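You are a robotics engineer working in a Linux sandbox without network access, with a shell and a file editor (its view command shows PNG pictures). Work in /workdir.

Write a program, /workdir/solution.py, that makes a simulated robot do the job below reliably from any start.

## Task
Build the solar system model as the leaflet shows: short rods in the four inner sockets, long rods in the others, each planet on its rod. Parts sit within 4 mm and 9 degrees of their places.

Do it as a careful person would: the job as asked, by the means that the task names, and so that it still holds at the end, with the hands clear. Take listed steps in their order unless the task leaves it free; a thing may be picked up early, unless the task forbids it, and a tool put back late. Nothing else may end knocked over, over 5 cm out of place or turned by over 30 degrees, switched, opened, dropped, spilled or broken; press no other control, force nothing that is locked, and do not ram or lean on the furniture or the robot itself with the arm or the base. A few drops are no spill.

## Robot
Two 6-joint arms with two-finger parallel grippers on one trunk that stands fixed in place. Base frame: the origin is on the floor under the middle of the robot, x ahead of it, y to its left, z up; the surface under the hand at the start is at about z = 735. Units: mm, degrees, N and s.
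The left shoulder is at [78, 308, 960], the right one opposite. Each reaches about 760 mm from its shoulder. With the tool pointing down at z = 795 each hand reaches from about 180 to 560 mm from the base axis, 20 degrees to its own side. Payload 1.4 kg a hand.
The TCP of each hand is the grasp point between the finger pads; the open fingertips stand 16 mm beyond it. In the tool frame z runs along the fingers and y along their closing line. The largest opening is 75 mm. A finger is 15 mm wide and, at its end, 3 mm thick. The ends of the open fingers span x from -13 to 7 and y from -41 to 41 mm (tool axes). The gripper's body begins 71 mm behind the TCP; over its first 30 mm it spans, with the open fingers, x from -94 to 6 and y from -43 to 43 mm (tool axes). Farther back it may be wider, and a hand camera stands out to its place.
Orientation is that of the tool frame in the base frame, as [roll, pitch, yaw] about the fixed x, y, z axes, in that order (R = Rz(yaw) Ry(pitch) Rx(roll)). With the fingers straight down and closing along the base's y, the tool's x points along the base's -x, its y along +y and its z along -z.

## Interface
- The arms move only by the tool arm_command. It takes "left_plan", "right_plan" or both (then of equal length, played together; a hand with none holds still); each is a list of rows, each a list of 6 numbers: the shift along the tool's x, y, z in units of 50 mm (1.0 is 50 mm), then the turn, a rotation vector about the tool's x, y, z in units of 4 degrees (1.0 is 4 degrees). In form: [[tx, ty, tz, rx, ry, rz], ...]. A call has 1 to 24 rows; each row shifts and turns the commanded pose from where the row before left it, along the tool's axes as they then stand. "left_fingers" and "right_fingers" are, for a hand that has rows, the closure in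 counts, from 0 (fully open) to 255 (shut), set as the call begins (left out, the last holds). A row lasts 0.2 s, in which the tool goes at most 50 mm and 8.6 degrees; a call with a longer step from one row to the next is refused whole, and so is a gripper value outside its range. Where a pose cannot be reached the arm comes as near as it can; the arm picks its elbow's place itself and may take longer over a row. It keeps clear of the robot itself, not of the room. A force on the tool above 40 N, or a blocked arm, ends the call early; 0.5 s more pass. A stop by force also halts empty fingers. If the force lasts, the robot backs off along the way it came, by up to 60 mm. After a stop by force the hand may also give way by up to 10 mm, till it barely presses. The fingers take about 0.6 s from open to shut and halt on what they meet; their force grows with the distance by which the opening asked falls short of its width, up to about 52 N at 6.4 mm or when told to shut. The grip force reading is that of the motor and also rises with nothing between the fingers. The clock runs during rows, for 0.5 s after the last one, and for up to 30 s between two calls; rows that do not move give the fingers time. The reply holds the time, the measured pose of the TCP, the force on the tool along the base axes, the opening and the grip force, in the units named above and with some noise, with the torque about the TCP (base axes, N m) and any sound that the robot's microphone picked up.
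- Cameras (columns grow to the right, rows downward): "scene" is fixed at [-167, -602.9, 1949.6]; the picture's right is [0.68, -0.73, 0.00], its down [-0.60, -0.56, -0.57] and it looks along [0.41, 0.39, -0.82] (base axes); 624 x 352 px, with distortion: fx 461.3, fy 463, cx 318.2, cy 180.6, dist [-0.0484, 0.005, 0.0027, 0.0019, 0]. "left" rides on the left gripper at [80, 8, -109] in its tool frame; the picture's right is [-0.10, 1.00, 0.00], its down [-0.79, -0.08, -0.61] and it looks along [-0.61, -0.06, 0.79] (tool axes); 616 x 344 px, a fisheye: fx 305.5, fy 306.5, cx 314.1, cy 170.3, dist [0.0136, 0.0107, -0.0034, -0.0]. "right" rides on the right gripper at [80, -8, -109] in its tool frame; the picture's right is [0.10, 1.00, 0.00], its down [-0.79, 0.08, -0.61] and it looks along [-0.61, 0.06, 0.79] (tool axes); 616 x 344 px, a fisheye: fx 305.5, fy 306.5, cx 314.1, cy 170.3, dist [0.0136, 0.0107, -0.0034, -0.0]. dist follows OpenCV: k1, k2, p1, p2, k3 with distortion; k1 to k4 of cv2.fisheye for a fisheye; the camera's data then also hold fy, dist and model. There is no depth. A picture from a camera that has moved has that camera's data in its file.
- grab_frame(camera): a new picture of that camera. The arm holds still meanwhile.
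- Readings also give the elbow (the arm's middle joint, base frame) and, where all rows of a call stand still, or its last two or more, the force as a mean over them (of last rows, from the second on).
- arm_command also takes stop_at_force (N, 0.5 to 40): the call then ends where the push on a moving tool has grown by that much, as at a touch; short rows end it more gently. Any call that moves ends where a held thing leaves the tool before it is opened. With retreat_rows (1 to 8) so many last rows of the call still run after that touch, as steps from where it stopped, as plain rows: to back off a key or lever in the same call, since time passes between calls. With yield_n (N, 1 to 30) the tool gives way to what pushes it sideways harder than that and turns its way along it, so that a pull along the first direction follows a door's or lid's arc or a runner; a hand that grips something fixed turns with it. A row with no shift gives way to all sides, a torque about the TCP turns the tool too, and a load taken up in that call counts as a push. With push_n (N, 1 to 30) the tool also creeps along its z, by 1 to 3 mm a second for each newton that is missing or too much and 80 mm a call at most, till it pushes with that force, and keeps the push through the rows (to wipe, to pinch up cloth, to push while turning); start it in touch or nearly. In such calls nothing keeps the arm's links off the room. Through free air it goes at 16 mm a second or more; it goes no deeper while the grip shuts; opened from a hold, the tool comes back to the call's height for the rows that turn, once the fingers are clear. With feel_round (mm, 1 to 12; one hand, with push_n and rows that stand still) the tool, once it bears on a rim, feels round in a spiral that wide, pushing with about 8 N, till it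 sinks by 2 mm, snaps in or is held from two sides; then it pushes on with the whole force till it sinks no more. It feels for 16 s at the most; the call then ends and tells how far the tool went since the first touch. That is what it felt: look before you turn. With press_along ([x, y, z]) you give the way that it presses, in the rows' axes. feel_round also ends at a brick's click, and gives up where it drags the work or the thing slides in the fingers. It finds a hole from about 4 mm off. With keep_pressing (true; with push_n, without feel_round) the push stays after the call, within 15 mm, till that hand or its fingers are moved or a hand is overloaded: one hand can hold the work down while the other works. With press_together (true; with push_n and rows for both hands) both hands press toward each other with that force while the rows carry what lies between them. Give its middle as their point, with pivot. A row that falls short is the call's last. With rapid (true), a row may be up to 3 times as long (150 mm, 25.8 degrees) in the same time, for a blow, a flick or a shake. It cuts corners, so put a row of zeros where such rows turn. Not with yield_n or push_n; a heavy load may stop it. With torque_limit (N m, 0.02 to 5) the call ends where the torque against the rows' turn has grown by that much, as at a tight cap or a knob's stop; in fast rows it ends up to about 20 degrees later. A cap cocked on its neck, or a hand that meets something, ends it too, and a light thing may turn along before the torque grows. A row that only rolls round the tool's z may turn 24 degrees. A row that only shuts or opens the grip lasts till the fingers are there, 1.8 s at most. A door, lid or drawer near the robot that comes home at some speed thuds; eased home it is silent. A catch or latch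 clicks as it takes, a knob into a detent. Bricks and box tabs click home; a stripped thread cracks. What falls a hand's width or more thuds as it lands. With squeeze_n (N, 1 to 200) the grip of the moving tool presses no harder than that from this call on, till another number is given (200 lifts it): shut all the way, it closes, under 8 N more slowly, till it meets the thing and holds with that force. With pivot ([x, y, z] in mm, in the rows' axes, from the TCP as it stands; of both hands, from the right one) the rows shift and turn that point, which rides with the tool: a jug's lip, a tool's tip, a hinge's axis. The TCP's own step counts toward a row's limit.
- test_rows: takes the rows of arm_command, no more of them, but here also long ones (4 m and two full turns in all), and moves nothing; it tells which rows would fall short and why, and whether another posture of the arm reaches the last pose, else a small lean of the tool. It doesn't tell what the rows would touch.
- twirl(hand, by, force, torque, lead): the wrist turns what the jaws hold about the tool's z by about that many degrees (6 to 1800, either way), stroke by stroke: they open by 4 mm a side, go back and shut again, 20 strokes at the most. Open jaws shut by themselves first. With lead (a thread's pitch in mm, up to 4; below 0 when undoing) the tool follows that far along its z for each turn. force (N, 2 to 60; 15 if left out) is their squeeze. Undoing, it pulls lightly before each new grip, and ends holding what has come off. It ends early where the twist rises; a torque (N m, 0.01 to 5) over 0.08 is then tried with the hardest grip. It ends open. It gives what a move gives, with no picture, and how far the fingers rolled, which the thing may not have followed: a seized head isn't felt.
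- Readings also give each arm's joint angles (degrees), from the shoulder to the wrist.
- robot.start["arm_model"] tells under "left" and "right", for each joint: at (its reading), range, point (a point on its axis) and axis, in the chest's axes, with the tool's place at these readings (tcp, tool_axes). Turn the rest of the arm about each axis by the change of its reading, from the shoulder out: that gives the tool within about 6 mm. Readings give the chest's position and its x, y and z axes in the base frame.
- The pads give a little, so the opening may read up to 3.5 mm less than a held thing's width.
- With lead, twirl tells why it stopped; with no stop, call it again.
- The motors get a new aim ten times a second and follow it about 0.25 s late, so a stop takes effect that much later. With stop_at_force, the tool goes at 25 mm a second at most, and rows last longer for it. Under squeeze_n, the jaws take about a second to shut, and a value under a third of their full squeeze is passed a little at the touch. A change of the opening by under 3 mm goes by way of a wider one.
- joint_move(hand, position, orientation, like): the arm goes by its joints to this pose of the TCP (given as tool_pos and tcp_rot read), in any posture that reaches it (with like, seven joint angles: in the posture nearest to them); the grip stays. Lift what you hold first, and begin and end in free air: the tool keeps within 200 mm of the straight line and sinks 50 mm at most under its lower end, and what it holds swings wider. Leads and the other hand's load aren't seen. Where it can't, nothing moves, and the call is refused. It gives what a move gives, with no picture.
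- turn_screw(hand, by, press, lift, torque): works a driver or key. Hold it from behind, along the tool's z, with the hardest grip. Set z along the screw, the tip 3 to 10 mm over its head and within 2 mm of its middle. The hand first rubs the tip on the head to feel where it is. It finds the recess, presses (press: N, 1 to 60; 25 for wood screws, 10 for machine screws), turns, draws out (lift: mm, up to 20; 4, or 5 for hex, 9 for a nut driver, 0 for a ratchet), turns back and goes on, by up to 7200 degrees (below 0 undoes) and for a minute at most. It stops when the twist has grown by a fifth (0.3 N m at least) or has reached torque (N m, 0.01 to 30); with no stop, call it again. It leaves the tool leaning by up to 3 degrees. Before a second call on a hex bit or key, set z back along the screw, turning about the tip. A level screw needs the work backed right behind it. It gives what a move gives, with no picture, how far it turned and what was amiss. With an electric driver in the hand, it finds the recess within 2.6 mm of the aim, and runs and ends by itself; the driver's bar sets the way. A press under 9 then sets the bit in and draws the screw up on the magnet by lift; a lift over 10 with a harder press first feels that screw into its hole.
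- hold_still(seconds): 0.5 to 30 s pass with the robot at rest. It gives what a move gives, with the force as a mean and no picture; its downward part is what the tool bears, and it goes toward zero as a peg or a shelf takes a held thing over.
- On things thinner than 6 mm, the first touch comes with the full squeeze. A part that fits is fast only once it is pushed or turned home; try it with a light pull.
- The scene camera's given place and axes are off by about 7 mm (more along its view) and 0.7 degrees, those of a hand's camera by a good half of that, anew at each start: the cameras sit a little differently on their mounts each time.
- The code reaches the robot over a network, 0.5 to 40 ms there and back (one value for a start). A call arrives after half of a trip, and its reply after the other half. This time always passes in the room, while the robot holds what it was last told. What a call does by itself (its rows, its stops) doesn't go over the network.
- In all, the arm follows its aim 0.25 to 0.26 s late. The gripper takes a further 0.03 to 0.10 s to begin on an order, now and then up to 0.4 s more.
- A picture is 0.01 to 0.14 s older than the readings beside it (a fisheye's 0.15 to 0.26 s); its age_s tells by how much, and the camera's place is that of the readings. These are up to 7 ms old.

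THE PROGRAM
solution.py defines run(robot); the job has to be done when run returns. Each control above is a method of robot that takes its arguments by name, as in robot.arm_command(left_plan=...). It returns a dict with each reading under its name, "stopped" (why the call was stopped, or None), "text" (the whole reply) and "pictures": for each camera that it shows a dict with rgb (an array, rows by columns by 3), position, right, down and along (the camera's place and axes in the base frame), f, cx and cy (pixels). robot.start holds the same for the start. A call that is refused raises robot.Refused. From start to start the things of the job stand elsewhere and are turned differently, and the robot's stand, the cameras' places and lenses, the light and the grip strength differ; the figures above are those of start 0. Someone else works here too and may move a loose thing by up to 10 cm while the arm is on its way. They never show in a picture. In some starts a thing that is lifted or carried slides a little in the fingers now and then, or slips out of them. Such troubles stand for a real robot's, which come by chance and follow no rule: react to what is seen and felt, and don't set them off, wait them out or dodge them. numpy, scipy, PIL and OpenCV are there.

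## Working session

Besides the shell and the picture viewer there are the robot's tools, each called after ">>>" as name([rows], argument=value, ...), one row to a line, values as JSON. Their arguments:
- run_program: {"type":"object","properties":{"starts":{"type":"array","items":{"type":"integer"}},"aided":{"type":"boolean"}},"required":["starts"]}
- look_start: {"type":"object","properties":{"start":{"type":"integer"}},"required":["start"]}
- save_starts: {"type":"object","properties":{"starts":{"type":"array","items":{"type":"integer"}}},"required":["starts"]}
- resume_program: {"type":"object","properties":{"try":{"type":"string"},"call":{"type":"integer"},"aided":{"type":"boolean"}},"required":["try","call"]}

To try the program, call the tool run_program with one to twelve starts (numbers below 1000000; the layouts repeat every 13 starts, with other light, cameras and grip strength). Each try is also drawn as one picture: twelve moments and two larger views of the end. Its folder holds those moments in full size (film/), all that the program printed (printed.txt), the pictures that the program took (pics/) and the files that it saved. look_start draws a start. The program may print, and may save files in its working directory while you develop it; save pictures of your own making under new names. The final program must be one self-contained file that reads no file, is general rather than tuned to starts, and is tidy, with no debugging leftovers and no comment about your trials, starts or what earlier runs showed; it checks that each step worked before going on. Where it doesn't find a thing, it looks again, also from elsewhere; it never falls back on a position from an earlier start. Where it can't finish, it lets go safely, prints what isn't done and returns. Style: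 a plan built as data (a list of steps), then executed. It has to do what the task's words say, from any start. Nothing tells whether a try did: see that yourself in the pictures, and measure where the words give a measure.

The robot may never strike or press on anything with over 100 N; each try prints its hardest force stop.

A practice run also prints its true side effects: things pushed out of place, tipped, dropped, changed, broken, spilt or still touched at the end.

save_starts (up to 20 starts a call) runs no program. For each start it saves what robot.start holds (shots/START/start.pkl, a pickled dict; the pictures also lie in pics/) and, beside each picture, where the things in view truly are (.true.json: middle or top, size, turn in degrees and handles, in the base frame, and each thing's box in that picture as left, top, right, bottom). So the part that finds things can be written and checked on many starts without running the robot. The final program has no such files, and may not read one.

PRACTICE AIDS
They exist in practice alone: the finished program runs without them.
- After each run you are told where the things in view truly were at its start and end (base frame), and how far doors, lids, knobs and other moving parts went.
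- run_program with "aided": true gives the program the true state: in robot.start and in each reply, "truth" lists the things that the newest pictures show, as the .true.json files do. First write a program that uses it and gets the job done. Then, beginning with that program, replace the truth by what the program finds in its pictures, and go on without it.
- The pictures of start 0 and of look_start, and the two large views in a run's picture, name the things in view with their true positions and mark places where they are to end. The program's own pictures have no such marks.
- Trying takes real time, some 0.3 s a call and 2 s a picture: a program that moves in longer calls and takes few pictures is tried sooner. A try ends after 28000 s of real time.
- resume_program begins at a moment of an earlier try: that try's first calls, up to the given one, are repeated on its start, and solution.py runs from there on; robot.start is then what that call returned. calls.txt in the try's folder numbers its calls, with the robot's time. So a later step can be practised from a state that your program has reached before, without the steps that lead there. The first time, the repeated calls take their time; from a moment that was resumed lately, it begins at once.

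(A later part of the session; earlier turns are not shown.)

```bash
cd /workdir; cat src/l_planning.py src/i_parts.py
```

```text
# ---------------------------------------------------------------- planning grasps, looks and routes

TURNS = np.array([aimed(yaw, pitch, yaw + roll) for pitch, count in ((0, 1), (15, 6), (30, 12), (40, 15), (50, 18))
                  for yaw in np.arange(count) * 360 / count for roll in range(0, 360, 20)])


def turns_about(held_axis, axis, count=36):
    """All the tool's orientations in which an axis of the tool lies along an axis of the room."""
    return spin(axis, np.arange(count) * (2 * np.pi / count)) @ basis(axis) @ basis(held_axis).T


def shortfall(value, enough):
    return np.maximum(1 - value / enough, 0) ** 2


def opening_for(part, spare=12):
    return min(part.width + spare, OPEN)


class Room:
    """The obstacles as they stand now, without some parts and with a hand that is in the way."""

    FAR, LEVEL_CREDIT = 30.0, 4.0

    def __init__(self, world, without=(), hand=None):
        self.fixtures = [(fixture, inv(T)) for fixture, T in world.fixtures()]
        self.solids = world.solids(list(without) + [part for part in world.parts if part.bearer in HANDS])
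        self.solids += [(np.array([60.0, y, 860]), np.array([60.0, y, 990]), 70.0) for y in (300, -300)]
        if hand:
            self.solids += [(*carry(hand.pose, [a, b]), radius) for a, b, radius in HAND_HULL]

    def distance(self, points, radii):
        """How far balls stay from everything, up to FAR.

        Heights are well known, so a fingertip's counts more. The arm stops short of the robot's shelf by itself,
        so the distance from that counts less.
        """
        credit = np.where(radii < 5, self.LEVEL_CREDIT, 1)
        d = (points[..., 2] - TABLE - radii) * credit
        for fixture, to_own in self.fixtures:
            aside, above = fixture.gaps(carry(to_own, points))
            d = np.minimum(d, np.maximum(corner_distance(aside, above) - radii, (above - radii) * credit))
        off_shelf = np.maximum(points[..., 2] - SHELF_TOP, SHELF_LOW - points[..., 2])
        d = np.minimum(d, 2.5 + 0.55 * (corner_distance(points[..., 0] - SHELF_FRONT, off_shelf) - radii))
        return np.minimum(d, self.from_solids(points, radii))

    def from_solids(self, points, radii):
        d, radii = np.full(points.size // 3, self.FAR), np.broadcast_to(radii, points.shape[:-1]).ravel()
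        x, y, z = points.reshape(-1, 3).T.copy()
        for a, b, radius in self.solids:
            low, high = np.minimum(a, b) - radius - self.FAR, np.maximum(a, b) + radius + self.FAR
            near = np.flatnonzero((z - radii < high[2]) & (x + radii > low[0]) & (x - radii < high[0])
                                  & (y + radii > low[1]) & (y - radii < high[1]))
            v, e = np.stack([x[near], y[near], z[near]], 1) - a, b - a
            v -= np.clip(v @ e / max(e @ e, 1e-9), 0, 1)[:, None] * e
            d[near] = np.minimum(d[near], np.sqrt(np.einsum("ni,ni->n", v, v)) - radius - radii[near])
        return d.reshape(points.shape[:-1])

    def clearance(self, R, p, balls):
        """How far a set of balls in the tool's axes stays from everything, for arrays of tool poses."""
        return self.distance(p[:, None] + balls[:, :3] @ R.transpose(0, 2, 1), balls[:, 3]).min(1)

    def arm_clearance(self, hand, q):
        return self.distance(hand.chain.forearm(q) + hand.estimate.shift(hand.name), 38.0).min(1)


def awkwardness(hand, room, R, p, width, lift=0.0, margin=1.0):
    """What it costs to work at each of these poses; infinite where it can't be done.

    The open hand comes and goes along its fingers, and what it holds is lifted or lowered by lift.
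    """
    offsets = [-STANDOFF * R[:, :, 2], -0.4 * STANDOFF * R[:, :, 2], np.zeros_like(p) + UP * lift, np.zeros_like(p)]
    spare = np.inf
    for offset in offsets[::2] + offsets[-1:]:
        q = hand.chain.inverse(R, p + offset - hand.estimate.shift(hand.name))
        spare = np.minimum(spare, np.minimum(hand.chain.room(q) + 2,
                                             hand.chain.room(q - hand.estimate.joint_errors(hand.name, q))))
    cost, clear = np.full(len(R), np.inf), np.full(len(R), -1.0)
    good = spare > 3 * margin
    for pose in hand.balked:
        good &= (np.linalg.norm(p - pose[:3, 3], axis=1) > 60) | (np.einsum("nij,ij->n", R, pose[:3, :3]) < 2.85)
    clear[good] = room.arm_clearance(hand, q[good])
    for offset in offsets[::-1]:
        good &= clear > 2 * margin
        clear[good] = np.minimum(clear[good], room.clearance(R[good], (p + offset)[good], hand_balls(width)))
    good &= clear > 2 * margin
    twist = (q[:, 4] / DEGREE - 90) ** 2 / 90 ** 2 + (q[:, 5] / DEGREE) ** 2 / 150 ** 2
    cost[good] = (12 * shortfall(clear, 9) + 2 * shortfall(clear, 22) + 4 * shortfall(spare, 18) + twist)[good]
    return cost


def cheapest(R, p, cost, what):
    if not np.isfinite(cost.min()):
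        raise Unreachable(f"there is no way to {what}")
    return frame(R[np.argmin(cost)], p[np.argmin(cost)])


def plan_route(hand, room, goal, balls):
    """The corners of a low way through free air to these joint angles."""
    chain, limits = hand.chain, hand.chain.limits + np.radians([2, -2])

    def clearance(qs):
        qs = qs + hand.estimate.joint_errors(hand.name, qs)
        poses = np.array([shifted(chain.forward(q)[0], hand.estimate.shift(hand.name)) for q in qs])
        return np.minimum(room.clearance(poses[:, :3, :3], poses[:, :3, 3], balls), room.arm_clearance(hand, qs))

    def raised(q, z):
        T = chain.forward(q)[0]
        return np.clip(chain.solve(shifted(T, UP * (z - T[2, 3]))), *limits.T) if z > T[2, 3] else q

    ends = clearance(np.array([hand.q, goal]))
    if ends[1] < -3 or chain.room(goal) < -3:
        raise Unreachable("the place is out of reach")
    best = (-np.inf, None)
    for z, tuck in sorted(itertools.product(TABLE + np.arange(75, 301, 25.0), (0, 0.4, 0.8)),
                          key=lambda option: option[0] + 200 * option[1]):
        first, last = raised(hand.q, z), raised(goal, z)
        between = (first + last) / 2
        between[1:5] += tuck * (np.radians([15, 90, 70, 90]) - between[1:5])
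        corners = np.array([hand.q, first, between, last, goal])
        way = np.vstack([np.linspace(a, b, int(np.abs(b - a).max() / DEGREE / 2) + 2)
                         for a, b in zip(corners, corners[1:])])
        from_ends = np.abs(way[:, None] - corners[[0, -1]]).max(2) / DEGREE
        wanted = np.minimum(22, (ends - 1 + 1.2 * from_ends).min(1))
        margin = (clearance(way) - wanted).min()
        if margin > best[0]:
            best = (margin, corners[1:])
        if margin >= 0:
            break
    if best[0] < -12:
        raise Unreachable("there is no free way")
    return best[1]


def plan_look(world, hand, point):
    """The cost and the tool's pose of a close look at a point from above."""
    way = point - hand.chain.foot
    yaw, pitch, distance = (a.ravel() for a in np.meshgrid(range(-80, 81, 20), range(-50, 41, 10), (210, 260, 320)))
    R = np.array([aimed(math.atan2(way[1], way[0]) / DEGREE + a, b) for a, b in zip(yaw, pitch)])
    mount = hand.estimate.mount[hand.name]
    p = point - np.einsum("nij,nj->ni", R, carry(mount, distance[:, None] * unit([0, -0.27, 1])))
    others = [solid for solid in world.solids() if norm(solid[1] - point) > 45]
    eyes = p + R @ mount[:3, 3]
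    cost = (awkwardness(hand, Room(world), R, p, OPEN) + np.abs(pitch - 5) / 15 + distance / 80 + np.abs(yaw) / 80
            + 4 * hidden(point, eyes, [(a, b, radius + 12) for a, b, radius in others])
            + 6 * behind_shelf(eyes, point) + 4 * behind_shelf(eyes, point - [25, 0, 0]))
    return cost.min(), frame(R[np.argmin(cost)], p[np.argmin(cost)])


class Grasp:
    """A way to take a part: the hand, its axes, where the part's middle lies in them, and its opening."""

    def __init__(self, cost=np.inf, hand=None, part=None, R=None, held=None, opening=None):
        self.cost, self.hand, self.part, self.R, self.held, self.opening = cost, hand, part, R, held, opening

    def pose(self, world):
        return frame(self.R, self.part.where(world)[0] - self.R @ self.held)


def hold_axes(part, leans):
    """Ways in which a part's axis may lie in the tool's axes, with their leans and side tilts in degrees."""
    sides = [0] if part.level_grip else [0, 20, -20, 40, -40]
    lean, side = (a.ravel() * DEGREE for a in np.meshgrid(leans, sides))
    axes = np.stack([-np.sin(lean) * np.cos(side), np.sin(side), -np.cos(lean) * np.cos(side)], 1)
    return axes, lean / DEGREE, side / DEGREE


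def hold_costs(hand, room, axes, middles, middle, axis, width, lift):
    """For each hold, the tool's best orientation that has the part at this place, and what it costs."""
    R = np.array([turns_about(held, axis) for held in axes])
    p = middle - np.einsum("nkij,nj->nki", R, middles)
    cost, down = np.full(R.shape[:2], np.inf), R[..., 2, 2] < -0.2
    cost[down] = awkwardness(hand, room, R[down], p[down], width, lift)
    return R[np.arange(len(R)), cost.argmin(1)], cost.min(1)


def best_grasp(world, parts, axes, later):
    """The best way to take one of these like parts, given what each hold will cost each hand later."""
    best = Grasp()
    for (hand, costs), part, (spare, extra) in itertools.product(later.items(), parts, ((16, 0), (8, 3))):
        costs = costs + extra + 0.3 * (not hand.busy)
        some = np.flatnonzero(costs < best.cost)
        if len(some):
            middles, opening = np.array([part.held_middle(axis) for axis in axes[some]]), opening_for(part, spare)
            R, now = hold_costs(hand, Room(world, [part]), axes[some], middles, *part.where(world), opening,
                                part.depth + 10)
            k = np.argmin(costs[some] + now)
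            best = min(best, Grasp(costs[some[k]] + now[k], hand, part, R[k], middles[k], opening),
                       key=lambda grasp: grasp.cost)
    return best


def seating_costs(world, part, place):
    """The holds in which a part might be brought upright to a place, and what they cost each hand there."""
    axes, lean, side = hold_axes(part, np.arange(-60, 76, 7.5))
    middles = np.array([part.held_middle(axis) for axis in axes])
    costs = ((lean - 10) / 50) ** 2 + (np.maximum(lean - 25, 0) / 14) ** 2 + np.abs(side) / 12
    return axes, {hand: costs + hold_costs(hand, Room(world, [part]), axes, middles, place, UP, opening_for(part),
                                           part.depth + 22)[1] for hand in world.hands.values()}


def plan_relay(world, rods, seats, axes, later):
    """The best way to take a rod to one of these seats, at the cost of that and of the way on from there."""
    best, stand_in = (Grasp(), None), Rod(rods[0].name, rods[0].length)
    for seat in seats:
        stand_in.settle(world, seat)
        onward = best_grasp(world, [stand_in], axes, later).cost
        if onward < best[0].cost:
            costs = seating_costs(world, stand_in, stand_in.where(world)[0])[1]
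            grasp = best_grasp(world, rods, axes, {hand: cost + onward for hand, cost in costs.items()})
            best = min(best, (grasp, seat), key=lambda option: option[0].cost)
    return best


def plan_hold(world, hand, place):
    """The tool's pose that has its load at this place, with the load's axis upright."""
    part = hand.load
    R = turns_about(part.axis, UP, 72)
    p = place - R @ part.middle
    return cheapest(R, p, awkwardness(hand, Room(world), R, p, opening_for(part), part.depth + 22, 0.3),
                    f"hold the {part.name} there")


def free_spots(world, planet, hand, taker):
    """A few bare places between the fixtures that the hand reaches well, and how far they are for the taker."""
    hull = cv2.convexHull(np.float32(np.vstack([carry(T, f.footprint)[:, :2] for f, T in world.fixtures()])))
    spots = np.array([[x, y, 0.0] for x in range(220, 620, 10) for y in range(-450, 450, 10)
                      if cv2.pointPolygonTest(hull, (x, y), True) > -10])
    spots[:, 2] = floor_under(world, spots)
    around = circle(np.zeros(3), UP, planet.radius + 14, 12).points
    level = np.all([floor_under(world, spots + offset) == spots[:, 2] for offset in around], 0)
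    spots = spots[level & (spots[:, 2] < TABLE + TRAY.TOP + 1)]
    room = Room(world, [planet]).from_solids(spots + UP * 15, planet.width / 2 + 20)
    near, far = (np.maximum(np.linalg.norm((spots - arm.chain.foot)[:, :2], axis=1) / 100 - 3.8, 0) ** 2
                 for arm in (hand, taker))
    cost = np.where(room > -12, near + far - room / 8 + np.maximum(310 - spots[:, 0], 0) / 30, np.inf)
    chosen = []
    while len(chosen) < 6 and cost.min(initial=np.inf) < 12:
        best = np.argmin(cost)
        chosen.append((spots[best], far[best] - room[best] / 30 + 1))
        cost[np.linalg.norm(spots - spots[best], axis=1) < 60] = np.inf
    return chosen


def resting_costs(world, hand, planet, axes, held, spot):
    """What it costs to set a planet down here, for each of its axes in the tool and each of the TURNS."""
    p = spot + UP * planet.drop - TURNS @ held
    tilt = np.arccos(np.clip(axes @ TURNS[:, 2].T, -1, 1)) / DEGREE
    return (awkwardness(hand, Room(world, [planet]), TURNS, p, opening_for(planet), 25)
            + tilt / 12 + 4 * (tilt > 12) + (1 + TURNS[:, 2, 2]))


def plan_shift(world, planet, taker):
    """The best way to take a planet in order to set it down more upright, and nearer to the taker."""
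    axes, _, side = hold_axes(planet, np.arange(-180, 180, 7.5))
    later = {}
    for hand in world.hands.values():
        tables = [resting_costs(world, hand, planet, axes, planet.held_middle(UP), spot).min(1) + cost
                  for spot, cost in free_spots(world, planet, hand, taker)]
        later[hand] = np.min(tables + [np.full(len(axes), np.inf)], 0) + np.abs(side) / 30
    return best_grasp(world, [planet], axes, later)


def plan_rest(world, hand, taker):
    """The tool's pose that sets its planet down as upright as can be."""
    planet, best = hand.load, (np.inf, None)
    for spot, extra in free_spots(world, planet, hand, taker):
        costs = resting_costs(world, hand, planet, planet.axis[None], planet.middle, spot)[0]
        R = TURNS[np.argsort(costs)[:20]]
        R = np.concatenate([R, [swing(turned @ planet.axis, UP) @ turned for turned in R]])
        tilt = np.arccos(np.clip(R[:, 2] @ planet.axis, -1, 1)) / DEGREE
        p = spot + UP * planet.height(tilt)[:, None] - R @ planet.middle
        cost = (awkwardness(hand, Room(world), R, p, opening_for(planet), 25, 0.3)
                + tilt / 12 + 4 * ramp(tilt, 3, 14) + extra)
        best = min(best, (cost.min(), frame(R[np.argmin(cost)], p[np.argmin(cost)])), key=lambda option: option[0])
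    if best[1] is None:
        raise Unreachable(f"there is no way to set {planet.name} down")
    return best[1]


# ---------------------------------------------------------------- the loose parts

class Seat:
    """Where a part goes: over this point of a fixture, with its foot or its flat at this height."""

    def __init__(self, fixture, xy, height):
        self.fixture, self.point = fixture, at(xy, height)

    def middle(self, world, part):
        return carry(world.axes(self.fixture.name), self.point + UP * part.drop)


class Part:
    """A rod or a planet. Its middle and its upward axis are kept in the axes of what bears it."""

    def __init__(self, name):
        self.name, self.bearer, self.seat = name, None, None

    def put(self, world, bearer, middle, axis):
        T = inv(world.axes(bearer))
        self.bearer, self.middle, self.axis, self.seat = bearer, carry(T, middle), T[:3, :3] @ unit(axis), None

    def settle(self, world, seat):
        self.put(world, seat.fixture.name, seat.middle(world, self), UP)
        self.seat = seat

    def lose(self):
        self.bearer = self.seat = None

    def pose(self, world):
        middle, axis = self.where(world)
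        return frame(basis(axis), middle)

    def where(self, world):
        T = world.axes(self.bearer)
        return carry(T, self.middle), T[:3, :3] @ self.axis

    def solids(self, world):
        return self.capsules(*self.where(world)) if self.bearer else []

    def balls(self):
        """Balls that cover the part, in the axes of what bears it."""
        return np.array([[*point, radius] for a, b, radius in self.capsules(self.middle, self.axis)
                         for point in np.linspace(a, b, int(norm(b - a) / 10) + 1)])


class Rod(Part):
    """A steel rod; drop is its foot's distance from its middle, and depth how far the foot goes into a socket."""

    radius, width, level_grip, depth, sway = 4.0, 8.0, True, 15.6, 1.0
    CONTACT, GRIP = np.array([-1.0, 0.0, 6.0]), 18.0

    def __init__(self, name, length):
        super().__init__(name)
        self.length, self.drop = length, length / 2

    def capsules(self, middle, axis):
        return [(middle - axis * (self.drop - 4), middle + axis * (self.drop - 4), self.radius - 0.3)]

    def held_middle(self, axis):
        """Where its middle lies in the tool's axes when it is held with this axis."""
        return self.CONTACT - axis * (self.drop - self.GRIP)

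    def outline(self, eye):
        edges = post_outline(eye, -UP * self.drop, UP * self.drop, self.radius, 20, int(self.length / 2))
        return joined([Outline(e.points, e.tangents, e.outward, part) for part, e in enumerate(edges)])


class Planet(Part):
    """A ball with a flat, in which the hole for the rod is; drop is the flat's distance from the middle.

    Each of its colours is the middle and the spread of warmth, green and light.
    """

    FLAT, HOLE, depth = 7.0, 4.5, 11.0

    def __init__(self, name, radius, *colours, ring=0.0):
        super().__init__(name)
        self.radius, self.colours, self.ring = radius, colours, ring
        self.drop = math.sqrt(radius ** 2 - self.FLAT ** 2)
        self.width, self.level_grip = 2 * max(radius, ring), ring > 0
        self.sway = 6.0 if ring else 0.1

    def capsules(self, middle, axis):
        rim = circle(middle, axis, self.ring - 2, 12).points if self.ring else np.zeros((0, 3))
        return [(middle, middle, self.radius)] + [(a, b, 2.5) for a, b in zip(rim, np.roll(rim, 1, 0))]

    def held_middle(self, axis):
        depth = max(19.5 - self.drop, 2.0)
        return np.array([0.4 * depth - 2.5, 0.0, depth])

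    def height(self, tilt):
        """How high its middle lies when it rests with this tilt, in degrees."""
        a = np.asarray(tilt) * DEGREE
        ball = self.radius * np.cos(np.maximum(math.asin(self.FLAT / self.radius) - a, 0))
        return np.maximum(ball, self.ring * np.sin(a) + 1.25 * np.abs(np.cos(a)))

    def likeness(self, view):
        channels = (view.warmth, view.green, view.light)
        far = np.min([sum(((c - m) / s) ** 2 for c, m, s in zip(channels, *colour)) for colour in self.colours], 0)
        return np.float32(1 / (1 + (far / 6) ** 2))

    def outline(self, eye):
        ball = ball_outline(eye, np.zeros(3), self.radius, 72)
        ball = ball[ball.points[:, 2] > -self.drop]
        if not self.ring:
            return ball
        rim = joined(post_outline(eye, -UP * 1.25, UP * 1.25, self.ring, 100, 0, 1))
        share = eye[2] / (eye[2] - ball.points[:, 2:])
        behind = (share[:, 0] < 1) & (np.linalg.norm(eye + share * (ball.points - eye), axis=1) < self.ring + 2)
        seam = circle(UP * math.copysign(1.25, eye[2]), UP, self.radius, 60)
        return joined([ball[~behind], seam[np.sum((eye - seam.points) * seam.points, 1) > 0],
                       rim[~hidden(eye, rim.points, [(np.zeros(3), np.zeros(3), self.radius + 1)])]])


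ROD_LENGTHS = {"short rod": 60.0, "long rod": 95.0}
HOLDERS = [Seat(RACK, xy, RACK.TOP) for xy in RACK.places]
PEGS = [Seat(TRAY, xy, TRAY.posts[0][1]) for xy in TRAY.places]
ROD_SEATS = {name: Seat(BASE, xy, BASE.SOCKET_TOP - Rod.depth) for name, xy in SOCKETS.items()}


def kit():
    rods = [Rod(name, length) for name, length in ROD_LENGTHS.items() for _ in range(4)]
    planets = [Planet("Mercury", 12.0, ((0.14, 0.01, -0.40), (0.09, 0.025, 0.35))),
               Planet("Venus", 15.5, ((0.31, 0.072, 0.10), (0.06, 0.018, 0.30))),
               Planet("Earth", 16.0, ((-0.80, 0.09, -0.55), (0.28, 0.07, 0.45)),
                      ((-0.05, 0.50, -0.65), (0.17, 0.20, 0.45))),
               Planet("Mars", 13.5, ((1.20, -0.28, -0.62), (0.35, 0.10, 0.45))),
               Planet("Jupiter", 25.0, ((0.92, 0.075, -0.45), (0.26, 0.05, 0.55)),
                      ((1.05, -0.04, -0.85), (0.20, 0.035, 0.50))),
               Planet("Saturn", 20.0, ((0.95, 0.30, -0.15), (0.20, 0.07, 0.40)), ring=29.0),
               Planet("Uranus", 18.5, ((-0.61, 0.38, -0.27), (0.15, 0.06, 0.40))),
               Planet("Neptune", 18.0, ((-0.95, -0.31, -0.65), (0.22, 0.06, 0.45)))]
    return rods, {planet.name: planet for planet in planets}
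```

```bash
cd /workdir; cat src/j_finding.py src/b_edges.py
```

```text
# ---------------------------------------------------------------- finding the loose parts in pictures

def floor_under(world, points):
    """The height of what a part would lie on at these places; not a number where none can lie."""
    points = points * [1, 1, 0] + UP * TABLE
    floor = np.full(len(points), TABLE)
    for fixture, T in world.fixtures():
        own = carry(inv(T), points)
        floor[fixture.gaps(own)[0] < 6] += fixture.TOP
        for xy in TRAY.places if fixture is TRAY else ():
            floor[np.linalg.norm(own - at(xy, 0), axis=1) < 12] = TABLE + TRAY.posts[0][1]
    return floor


def behind_shelf(eyes, points):
    """Whether the robot's own shelf lies between these eyes and points."""
    x, _, z = np.array([eyes + share * (points - eyes) for share in np.linspace(0.2, 0.8, 7)]).T
    return np.any((x < SHELF_FRONT + 3) & (z < SHELF_TOP) & (z > SHELF_LOW), -1)


def in_sight(view, points, solids, margin=8):
    pixels, eye = view.project(points), view.pose[:3, 3]
    seen = view.inside(pixels, margin) & (view.sample(pixels, view.blocked) < 0.5)
    seen[seen] = ~hidden(eye, points[seen], solids) & ~behind_shelf(eye, points[seen])
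    return seen


def doubled(directions):
    x, y = np.moveaxis(unit(directions), -1, 0)
    return np.stack([x * x - y * y, 2 * x * y], -1)


def spokes_of(view, planet, middles):
    """For balls at these places: their pixels, the pixel steps to their limbs, and those steps' ways in the room."""
    sight = unit(middles - view.pose[:3, 3])
    u = unit(np.cross(sight, view.pose[:3, 1]))
    ways = np.stack([u, np.cross(sight, u)], 1)
    pixels, round_trip = view.project(middles)[:, None], circle(np.zeros(3), UP, 1, 20).points[:, :2]
    return pixels, round_trip @ (view.project(middles[:, None] + planet.radius * ways) - pixels), round_trip @ ways


def shading(view, planet, middles):
    """How much these places darken downward, as a ball does that is lit from above (0 to 1)."""
    if planet.ring:
        return np.ones(len(middles))
    pixels, spokes, ways = spokes_of(view, planet, middles)
    rise = -unit(middles - view.pose[:3, 3])[:, 2:]
    shares = (0.4, 0.75, 0.88)
    upward = np.hstack([k * ways[..., 2] + math.sqrt(1 - k * k) * rise for k in shares])
    upward -= upward.mean(1, keepdims=True)
    light = np.hstack([view.sample(pixels + k * spokes, view.light) for k in shares])
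    return ramp(np.sum(upward * light, 1) / np.sum(upward * upward, 1), 0.05, 0.3)


def ball_scores(view, planet, middles):
    """How much each of these places looks like the planet: its colours within a round edge (1 at best)."""
    like, scores = planet.likeness(view), np.zeros(len(middles))
    i = np.flatnonzero(view.sample(view.project(middles), cv2.blur(like, (13, 13))) > 0.1)
    pixels, spokes, _ = spokes_of(view, planet, middles[i])
    core, limb, around = (view.sample(pixels + k * spokes, like).mean(1) for k in (0.4, 0.75, 1.3))
    edge = np.mean([np.sum(view.sample(pixels + k * spokes, view.grain()) * doubled(spokes), -1).mean(1)
                    for k in (0.88, 1.05)], 0)
    scores[i] = (core + limb) / 2 * np.maximum(edge, 0) * (1 + 0.5 * (limb - around))
    i = np.flatnonzero(scores > 0.03)
    scores[i] *= 0.3 + 0.7 * shading(view, planet, middles[i])
    return scores


def edge_match(view, pose, outline, shifts=np.zeros((1, 3))):
    """How well an outline lies along the picture's edges (1 at best), for each of these small shifts of it."""
    points = carry(pose, outline.points)
    pixels = view.project(points)
    normals = -doubled(view.project(points + outline.tangents @ pose[:3, :3].T) - pixels)
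    slopes = np.array([view.project(points + way) - pixels for way in np.eye(3)])
    moved = pixels + np.einsum("si,ink->snk", shifts, slopes)
    seen = view.inside(moved, 2) & (view.sample(moved, view.blocked) < 0.5)
    return np.sum(np.sum(view.sample(moved, view.grain()) * normals, -1) * seen, 1) / (seen.sum(1) + 5)


def fit_part(world, view, part, pose, spread):
    """Fits a part's outline to a picture. The poses, the fit's too, and the spread are in the room's axes.

    The outline is first slid across the line of sight, as far as its spread allows, on to the best edges.
    """
    solids = [(carry(inv(pose), a), carry(inv(pose), b), radius) for a, b, radius in world.solids([part])]

    def outline_of(eye):
        edges = part.outline(eye)
        return edges[~hidden(eye, edges.points, solids)]

    ways = np.array(across(pose[:3, 3] - view.pose[:3, 3]))
    variances, directions = np.linalg.eigh(ways @ spread[:3, :3] @ ways.T)
    steps = np.mgrid[-2:2:23j, -2:2:23j].reshape(2, -1).T
    shifts = steps @ (directions * np.sqrt(variances)).T @ ways
    match = edge_match(view, pose, outline_of(carry(inv(pose), view.pose[:3, 3])), shifts)
    guess = shifted(pose, shifts[np.argmax(match - 0.01 * np.sum(steps ** 2, 1))])
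    R = np.kron(np.eye(2), view.pose[:3, :3])
    reaches = (5, 3, 2, 2) if np.trace(spread[3:, 3:]) > 0.002 else (3, 2, 2)
    fit = fit_pose(view, inv(view.pose) @ guess, R.T @ spread @ R, outline_of, reaches, None, view.blocked)
    found = Fit(view.pose @ fit.pose, fit.seen, fit.parts, R @ fit.information @ R.T, R @ fit.pull)
    found.match = edge_match(view, found.pose, outline_of(inv(fit.pose)[:3, 3]))[0]
    return found


def agreed(fits, pose, spread, slack, sight=np.zeros(3)):
    """The pose on which a guess and fits agree.

    slack is how far the fits may be off as a whole, in mm; along the line of sight, if given, it is 2 mm more.
    """
    information, pull = np.linalg.inv(spread), np.zeros(6)
    off = spread_of(slack, 0.3 * slack)
    off[:3, :3] += np.outer(2 * unit(sight), 2 * unit(sight))
    for fit in fits:
        soften = np.linalg.inv(np.eye(6) + fit.information @ off)
        information = information + soften @ fit.information
        pull += soften @ (fit.pull + fit.information @ gap(fit.pose, pose))
    return nudged(pose, np.linalg.solve(information, pull))


def measure_planet(world, views, planet, middle, axis):
    """A planet's pose near this place by its edges, and how sure it is that the planet is there (1 at best)."""
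    solids = world.solids([planet])
    views = [view for view in views if in_sight(view, middle[None], solids)[0]]
    pose, fits, scores = frame(basis(axis), middle), [], []
    for view in views:
        fit = fit_part(world, view, planet, pose, spread_of((4, 4, 3), planet.sway))
        scores.append(ball_scores(view, planet, fit.pose[None, :3, 3])[0] * min(fit.share / 0.7, 1))
        if scores[-1] > 0.15:
            fits.append(fit)
    return agreed(fits, pose, spread_of((6, 6, 1.5), planet.sway), 1.0), sum(scores) / (len(scores) + 0.3)


def check_part(world, view, part, mm):
    """A part's pose in a close picture, and how well its outline matches there; None if it is out of sight."""
    pose, spread = part.pose(world), spread_of((mm, mm, 1.2), part.sway)
    if not in_sight(view, pose[None, :3, 3], world.solids([part]))[0]:
        return pose, None
    fit = fit_part(world, view, part, pose, spread)
    if isinstance(part, Planet):
        middle = fit.pose[:3, 3]
        face = view.project(ball_outline(view.pose[:3, 3], middle, 0.6 * part.radius, 24).points)
        likes = {other: view.sample(face, other.likeness(view)).mean() for other in world.parts
                 if isinstance(other, Planet) and abs(other.radius - part.radius) < 2.5}
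        fit.match += 0.3 * shading(view, part, middle[None])[0] - 0.15
        fit.match *= max(likes.values()) < likes[part] + 0.3
    return agreed([fit], pose, spread, 0.5, pose[:3, 3] - view.pose[:3, 3]), fit.match


def ring_axis(world, views, planet, middle):
    """The axis of a ringed planet that lies here, pointing upward."""
    solids = world.solids([planet])
    views = sorted((view for view in views if in_sight(view, middle[None], solids)[0]),
                   key=lambda view: norm(view.pose[:3, 3] - middle))[:4]

    def tried(axis):
        pose = frame(basis(axis), middle)
        for mm, degrees in ((4, 8.0), (2, 1.0)):
            fits = [fit_part(world, view, planet, pose, spread_of(mm, degrees)) for view in views]
            pose = agreed(fits, pose, spread_of(4, 2 * degrees), 1.0)
        return sum(fit.share for fit in fits) * (1 - angle(pose[:3, 2], UP) / 800), pose[:3, 2]

    leaning = [turn(way, tilt) @ UP for tilt, count in ((20, 6), (38, 12))
               for way in circle(np.zeros(3), UP, 1, count).points]
    return max(map(tried, [UP] + leaning), key=lambda option: option[0])[1]


def search_planet(world, views, planet, cell=4.0):
    """The likeliest poses of a loose planet in these views, the best first."""
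    grid = np.mgrid[160:860:cell, -720:620:cell, 0:1].transpose(1, 2, 3, 0)[:, :, 0]
    middles = grid.reshape(-1, 3) + UP * (floor_under(world, grid.reshape(-1, 3)) + planet.drop)[:, None]
    solids = world.solids([planet])
    free = np.isfinite(middles[:, 2])
    for a, b, radius in solids:
        free &= (radius < 10) | (np.linalg.norm(middles - a, axis=1) > 0.8 * (radius + planet.radius))
    total, count = np.zeros((2, *grid.shape[:2]))
    for view in views:
        seen, scores = free.copy(), np.zeros(len(middles))
        seen[free] = in_sight(view, middles[free], [solid for solid in solids if solid[2] > 10])
        scores[seen] = ball_scores(view, planet, middles[seen])
        scores = scores.reshape(total.shape)
        total += ndimage.maximum_filter(scores, 3) + 0.3 * scores
        count += seen.reshape(total.shape)
    scores, found = total.ravel() / (count.ravel() + 0.5) * free, []
    while len(found) < 5 and scores.max() > 0.6 * max([0.2] + [sure for _, sure in found]):
        middle = middles[np.argmax(scores)]
        axis = ring_axis(world, views, planet, middle) if planet.ring else UP
        found.append(measure_planet(world, views, planet, middle, axis))
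        scores[~(np.linalg.norm(middles - middle, axis=1) > 20)] = 0
    return [pose for pose, sure in sorted(found, key=lambda option: -option[1]) if sure > 0.08]


def tallness(world, views, seat):
    """How much it looks as if the rod in this seat reached higher than a short one."""
    rod = Rod("upper end", 30.0)
    pose = frame(np.eye(3), seat.middle(world, rod) + UP * 63)
    shifts = np.mgrid[-2:2:5j, -2:2:5j, 0:1].reshape(3, -1).T
    matches = [edge_match(view, pose, rod.outline(view.pose[:3, 3] - pose[:3, 3]), shifts).max()
               for view in views if in_sight(view, pose[None, :3, 3], [])[0]]
    return sum(matches) / (len(matches) + 0.1)


def sight_of(world, view, planet, mm):
    """A picture of a held planet, and the holding tool's axes, set at the planet's middle as it shows there."""
    pose = planet.pose(world)
    fit = fit_part(world, view, planet, pose, spread_of(mm, planet.sway))
    return view, frame(world.axes(planet.bearer)[:3, :3], fit.pose[:3, 3])


def hole_scores(planet, sight, axes, hand_width):
    """How much a picture of a held planet speaks for (over 0) or against each of these axes in the tool.

    The hole shows as a spot that is darker than the flat all round it.
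    """
    view, T = sight
    eye = carry(inv(T), view.pose[:3, 3])
    facing = -axes @ unit(eye) - planet.drop / norm(eye)
    some, scores = np.flatnonzero(facing > 0.2), np.zeros(len(axes))
    u = unit(np.cross(axes[some], unit(eye) + [0.01, 0.02, 0.03]))
    spokes = circle(np.zeros(3), UP, 1, 12).points[:, :2] @ np.stack([u, np.cross(axes[some], u)], 1)
    flat = -planet.drop * axes[some, None]
    hand = [(ball[:3], ball[:3], ball[3]) for ball in hand_balls(hand_width) - [*planet.middle, 0]
            if norm(ball[:3] - eye) > 50]
    light, seen = [], []
    for radius in (0.5 * planet.HOLE, (planet.HOLE + planet.FLAT) / 2):
        points = flat + radius * spokes
        pixels = view.project(carry(T, points))
        light.append(view.sample(pixels, np.log(view.rgb.mean(2) + 6)))
        covered = hidden(eye, points.reshape(-1, 3), hand).reshape(points.shape[:2])
        seen.append(~covered & (view.sample(pixels, view.blocked) < 0.5))
    darker = np.tanh((light[1] - light[0].mean(1, keepdims=True)) / 0.6)
    darker = np.where(darker > 0, darker, 3 * darker)
    scores[some] = np.mean((darker - 0.4) * seen[1], 1) * seen[0].mean(1) ** 2 * ramp(facing[some], 0.2, 0.6)
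    return scores


def find_hole(planet, sights, hand_width):
    """The axis of a held planet in the tool's axes; where no hole shows, it is put on the side least seen."""
    if planet.ring:
        axes = np.array([planet.axis, -planet.axis])
        return axes[np.argmax(sum(hole_scores(planet, sight, axes, hand_width) for sight in sights))]
    z, around = np.linspace(-1, 1, 5000), np.arange(5000) * math.pi * (3 - math.sqrt(5))
    axes = np.column_stack([np.sqrt(1 - z * z) * np.cos(around), np.sqrt(1 - z * z) * np.sin(around), z])
    scores = sum(hole_scores(planet, sight, axes, hand_width) for sight in sights)
    near = axes @ axes[np.argmax(scores)] > math.cos(20 * DEGREE)
    return unit(np.exp((scores[near] - scores.max()) / 0.1) @ axes[near])


# ---------------------------------------------------------------- outlines and edges

class Outline:
    """Points on the visible outline of a thing, each with its tangent and its outward direction (or none)."""

    def __init__(self, points, tangents, outward, part=0):
        self.points = np.asarray(points, float).reshape(-1, 3)
        self.tangents = np.broadcast_to(tangents, self.points.shape)
        self.outward = np.broadcast_to(outward, self.points.shape)
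        self.part = np.broadcast_to(part, len(self.points))

    def __len__(self):
        return len(self.points)

    def __getitem__(self, keep):
        return Outline(self.points[keep], self.tangents[keep], self.outward[keep], self.part[keep])

    def flipped(self):
        return Outline(self.points, self.tangents, -self.outward, self.part)


def joined(outlines):
    return Outline(*(np.concatenate([getattr(o, name) for o in outlines])
                     for name in ("points", "tangents", "outward", "part")))


def circle(middle, axis, radius, count, part=0):
    u, v = across(axis)
    a = (np.arange(count) + 0.5)[:, None] * (2 * np.pi / count)
    out = np.cos(a) * u + np.sin(a) * v
    return Outline(middle + radius * out, np.cross(unit(axis), out), out, part)


def segment(a, b, outward, count, part=0):
    a, b = np.asarray(a, float), np.asarray(b, float)
    s = (np.arange(count) + 0.5)[:, None] / count
    return Outline(a + s * (b - a), unit(b - a), unit(outward), part)


def ball_outline(eye, middle, radius, count, part=0):
    sight = np.asarray(eye) - middle
    k = min(radius / norm(sight), 0.99)
    return circle(middle + unit(sight) * radius * k, sight, radius * math.sqrt(1 - k * k), count, part)


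def post_outline(eye, foot, top, radius, round_count, side_count, part=0):
    """The outline of a cylinder, as its foot's arc, its two sides and its top's arc."""
    foot, top = np.asarray(foot, float), np.asarray(top, float)
    axis = unit(top - foot)
    sight = eye - foot
    flat = sight - axis * (sight @ axis)
    k = min(radius / max(norm(flat), 1e-6), 1.0)
    arcs = []
    for end, way in ((foot, -axis), (top, axis)):
        ring = circle(end, axis, radius, round_count, part)
        near = ring.outward @ unit(flat) > k
        arcs.append(ring[~near if (eye - end) @ way > 0 else near])
    sides = []
    for sign in (1, -1):
        out = k * unit(flat) + sign * math.sqrt(1 - k * k) * np.cross(axis, unit(flat))
        sides.append(segment(foot + radius * out, top + radius * out, out, side_count if k < 1 else 0, part))
    return arcs[0], joined(sides), arcs[1]


def hidden(eye, points, solids):
    """Which points lie behind one of the solids, each a capsule (end, end, radius)."""
    mask = np.zeros(len(points), bool)
    length = np.linalg.norm(points - eye, axis=1)
    d = (points - eye) / length[:, None]
    for a, b, radius in solids:
        e, w = b - a, a - eye
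        de, dw = d @ e, d @ w
        s = np.clip((de * dw - e @ w) / np.maximum(e @ e - de * de, 1e-6), 0, 1)
        t = np.clip(dw + s * de, 0, length)
        mask |= np.linalg.norm(w + s[:, None] * e - t[:, None] * d, axis=1) < radius
    return mask


def find_edges(picture, to_camera, outline, reach, likeness=None, blocked=None):
    """Looks along the normal of each outline point for the edge in the picture.

    likeness is an image that is 1 inside the outline and 0 outside. Returns the outline points that
    found an edge, the edges' pixels, their normals, and how many points were in view.
    """
    P = carry(to_camera, outline.points)
    R = to_camera[:3, :3]
    at = picture.pixels(P)
    along = unit(picture.pixels(P + 0.2 * outline.tangents @ R.T) - at)
    normal = np.stack([-along[:, 1], along[:, 0]], 1)
    side = np.sum(normal * (picture.pixels(P + 0.2 * outline.outward @ R.T) - at), 1)
    normal *= np.where(side < 0, -1, 1)[:, None]
    keep = picture.inside(at, 3) & (P[:, 2] > 5)
    if blocked is not None and len(at):
        keep &= picture.sample(at, blocked) < 0.5
    outline, at, along, normal, side = outline[keep], at[keep], along[keep], normal[keep], side[keep]
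    if not len(at):
        return outline, at, normal, 0
    s = np.arange(-reach - 3, reach + 3.01, 0.5)
    line = at[:, None] + s[None, :, None] * normal[:, None]
    colours = sum(picture.sample(line + k * along[:, None]) for k in (-0.8, 0, 0.8)) / 3
    slope = np.linalg.norm(ndimage.gaussian_filter1d(colours, 1.4, axis=1, order=1), axis=2) * 2
    score = slope / (slope + 6.0)
    if likeness is not None:
        like = ndimage.uniform_filter1d(picture.sample(line, likeness), 3, axis=1)
        score *= np.clip(np.roll(like, 5, 1) - np.roll(like, -5, 1) + 9 * (side == 0)[:, None], 0, 1)
    peak = (slope >= np.roll(slope, 1, 1)) & (slope > np.roll(slope, -1, 1)) & (np.abs(s) <= reach)
    score = score * peak * picture.inside(line, 2)
    if blocked is not None:
        score = score * (picture.sample(line, blocked) < 0.5)
    best = np.argmax(score * np.exp(-0.5 * (s / (1.2 * reach)) ** 2), 1).clip(1, len(s) - 2)
    n = np.arange(len(at))
    a, b, c = slope[n, best - 1], slope[n, best], slope[n, best + 1]
    offset = s[best] + 0.25 * (c - a) / np.maximum(2 * b - a - c, 1e-6)
    good = score[n, best] > 0.15
    return outline[good], (at + offset[:, None] * normal)[good], normal[good], len(at)


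def pixel_slopes(picture, P, normals):
    """How far each point's image moves along its normal as the point moves in the camera's axes."""
    at = picture.pixels(P)
    return np.stack([np.sum((picture.pixels(P + 0.05 * e) - at) * normals, 1) / 0.05 for e in np.eye(3)], 1)


class Fit:
    """A thing's pose in the camera's axes, what the edges tell about it, and how many of them agree."""

    def __init__(self, pose, seen=0, parts=(), information=None, pull=None):
        self.pose, self.seen, self.parts = pose, seen, np.asarray(parts, int)
        self.information = np.zeros((6, 6)) if information is None else information
        self.pull = np.zeros(6) if pull is None else pull
        self.hits = len(self.parts)
        self.share = self.hits / max(seen, 1)
        self.good = self.hits >= 25 and self.share >= 0.55
        self.match = 0.0


def fit_pose(picture, guess, spread, outline_of, reaches, likeness=None, blocked=None):
    """Fits a thing's pose in the camera's axes to the edges in a picture.

    spread is the covariance of the guess (as a nudge), outline_of gives the thing's outline for an
    eye in the thing's own axes, and reaches are the search distances of the rounds, in pixels.
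    """
    pose, prior = guess, np.linalg.inv(spread)
    fit = Fit(pose)
    for reach in reaches:
        found, pixels, normals, seen = find_edges(picture, pose, outline_of(inv(pose)[:3, 3]), reach,
                                                  likeness, blocked)
        if len(found) < 4:
            return Fit(pose, seen)
        width = max(0.7, reach / 2)
        for scale in (2 * width, width, width, width):
            P = carry(pose, found.points)
            miss = np.sum((pixels - picture.pixels(P)) * normals, 1)
            slopes = pixel_slopes(picture, P, normals)
            J = np.hstack([slopes, np.cross(P - pose[:3, 3], slopes)])
            w = (1 + (miss / scale) ** 2) ** -2 / scale ** 2
            information, pull = J.T @ (J * w[:, None]), J.T @ (w * miss)
            step = np.linalg.solve(information + prior, pull + prior @ gap(guess, pose))
            pose = nudged(pose, step)
        fit = Fit(pose, seen, found.part[np.abs(miss) < 1.0], information, pull - information @ step)
    return fit


def chroma(rgb):
    """Colour without its brightness."""
    logs = np.log(np.asarray(rgb, np.float32) + 6.0)
    return np.stack([logs[..., 0] - logs[..., 2], logs[..., 1] - 0.5 * (logs[..., 0] + logs[..., 2])], -1)
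```

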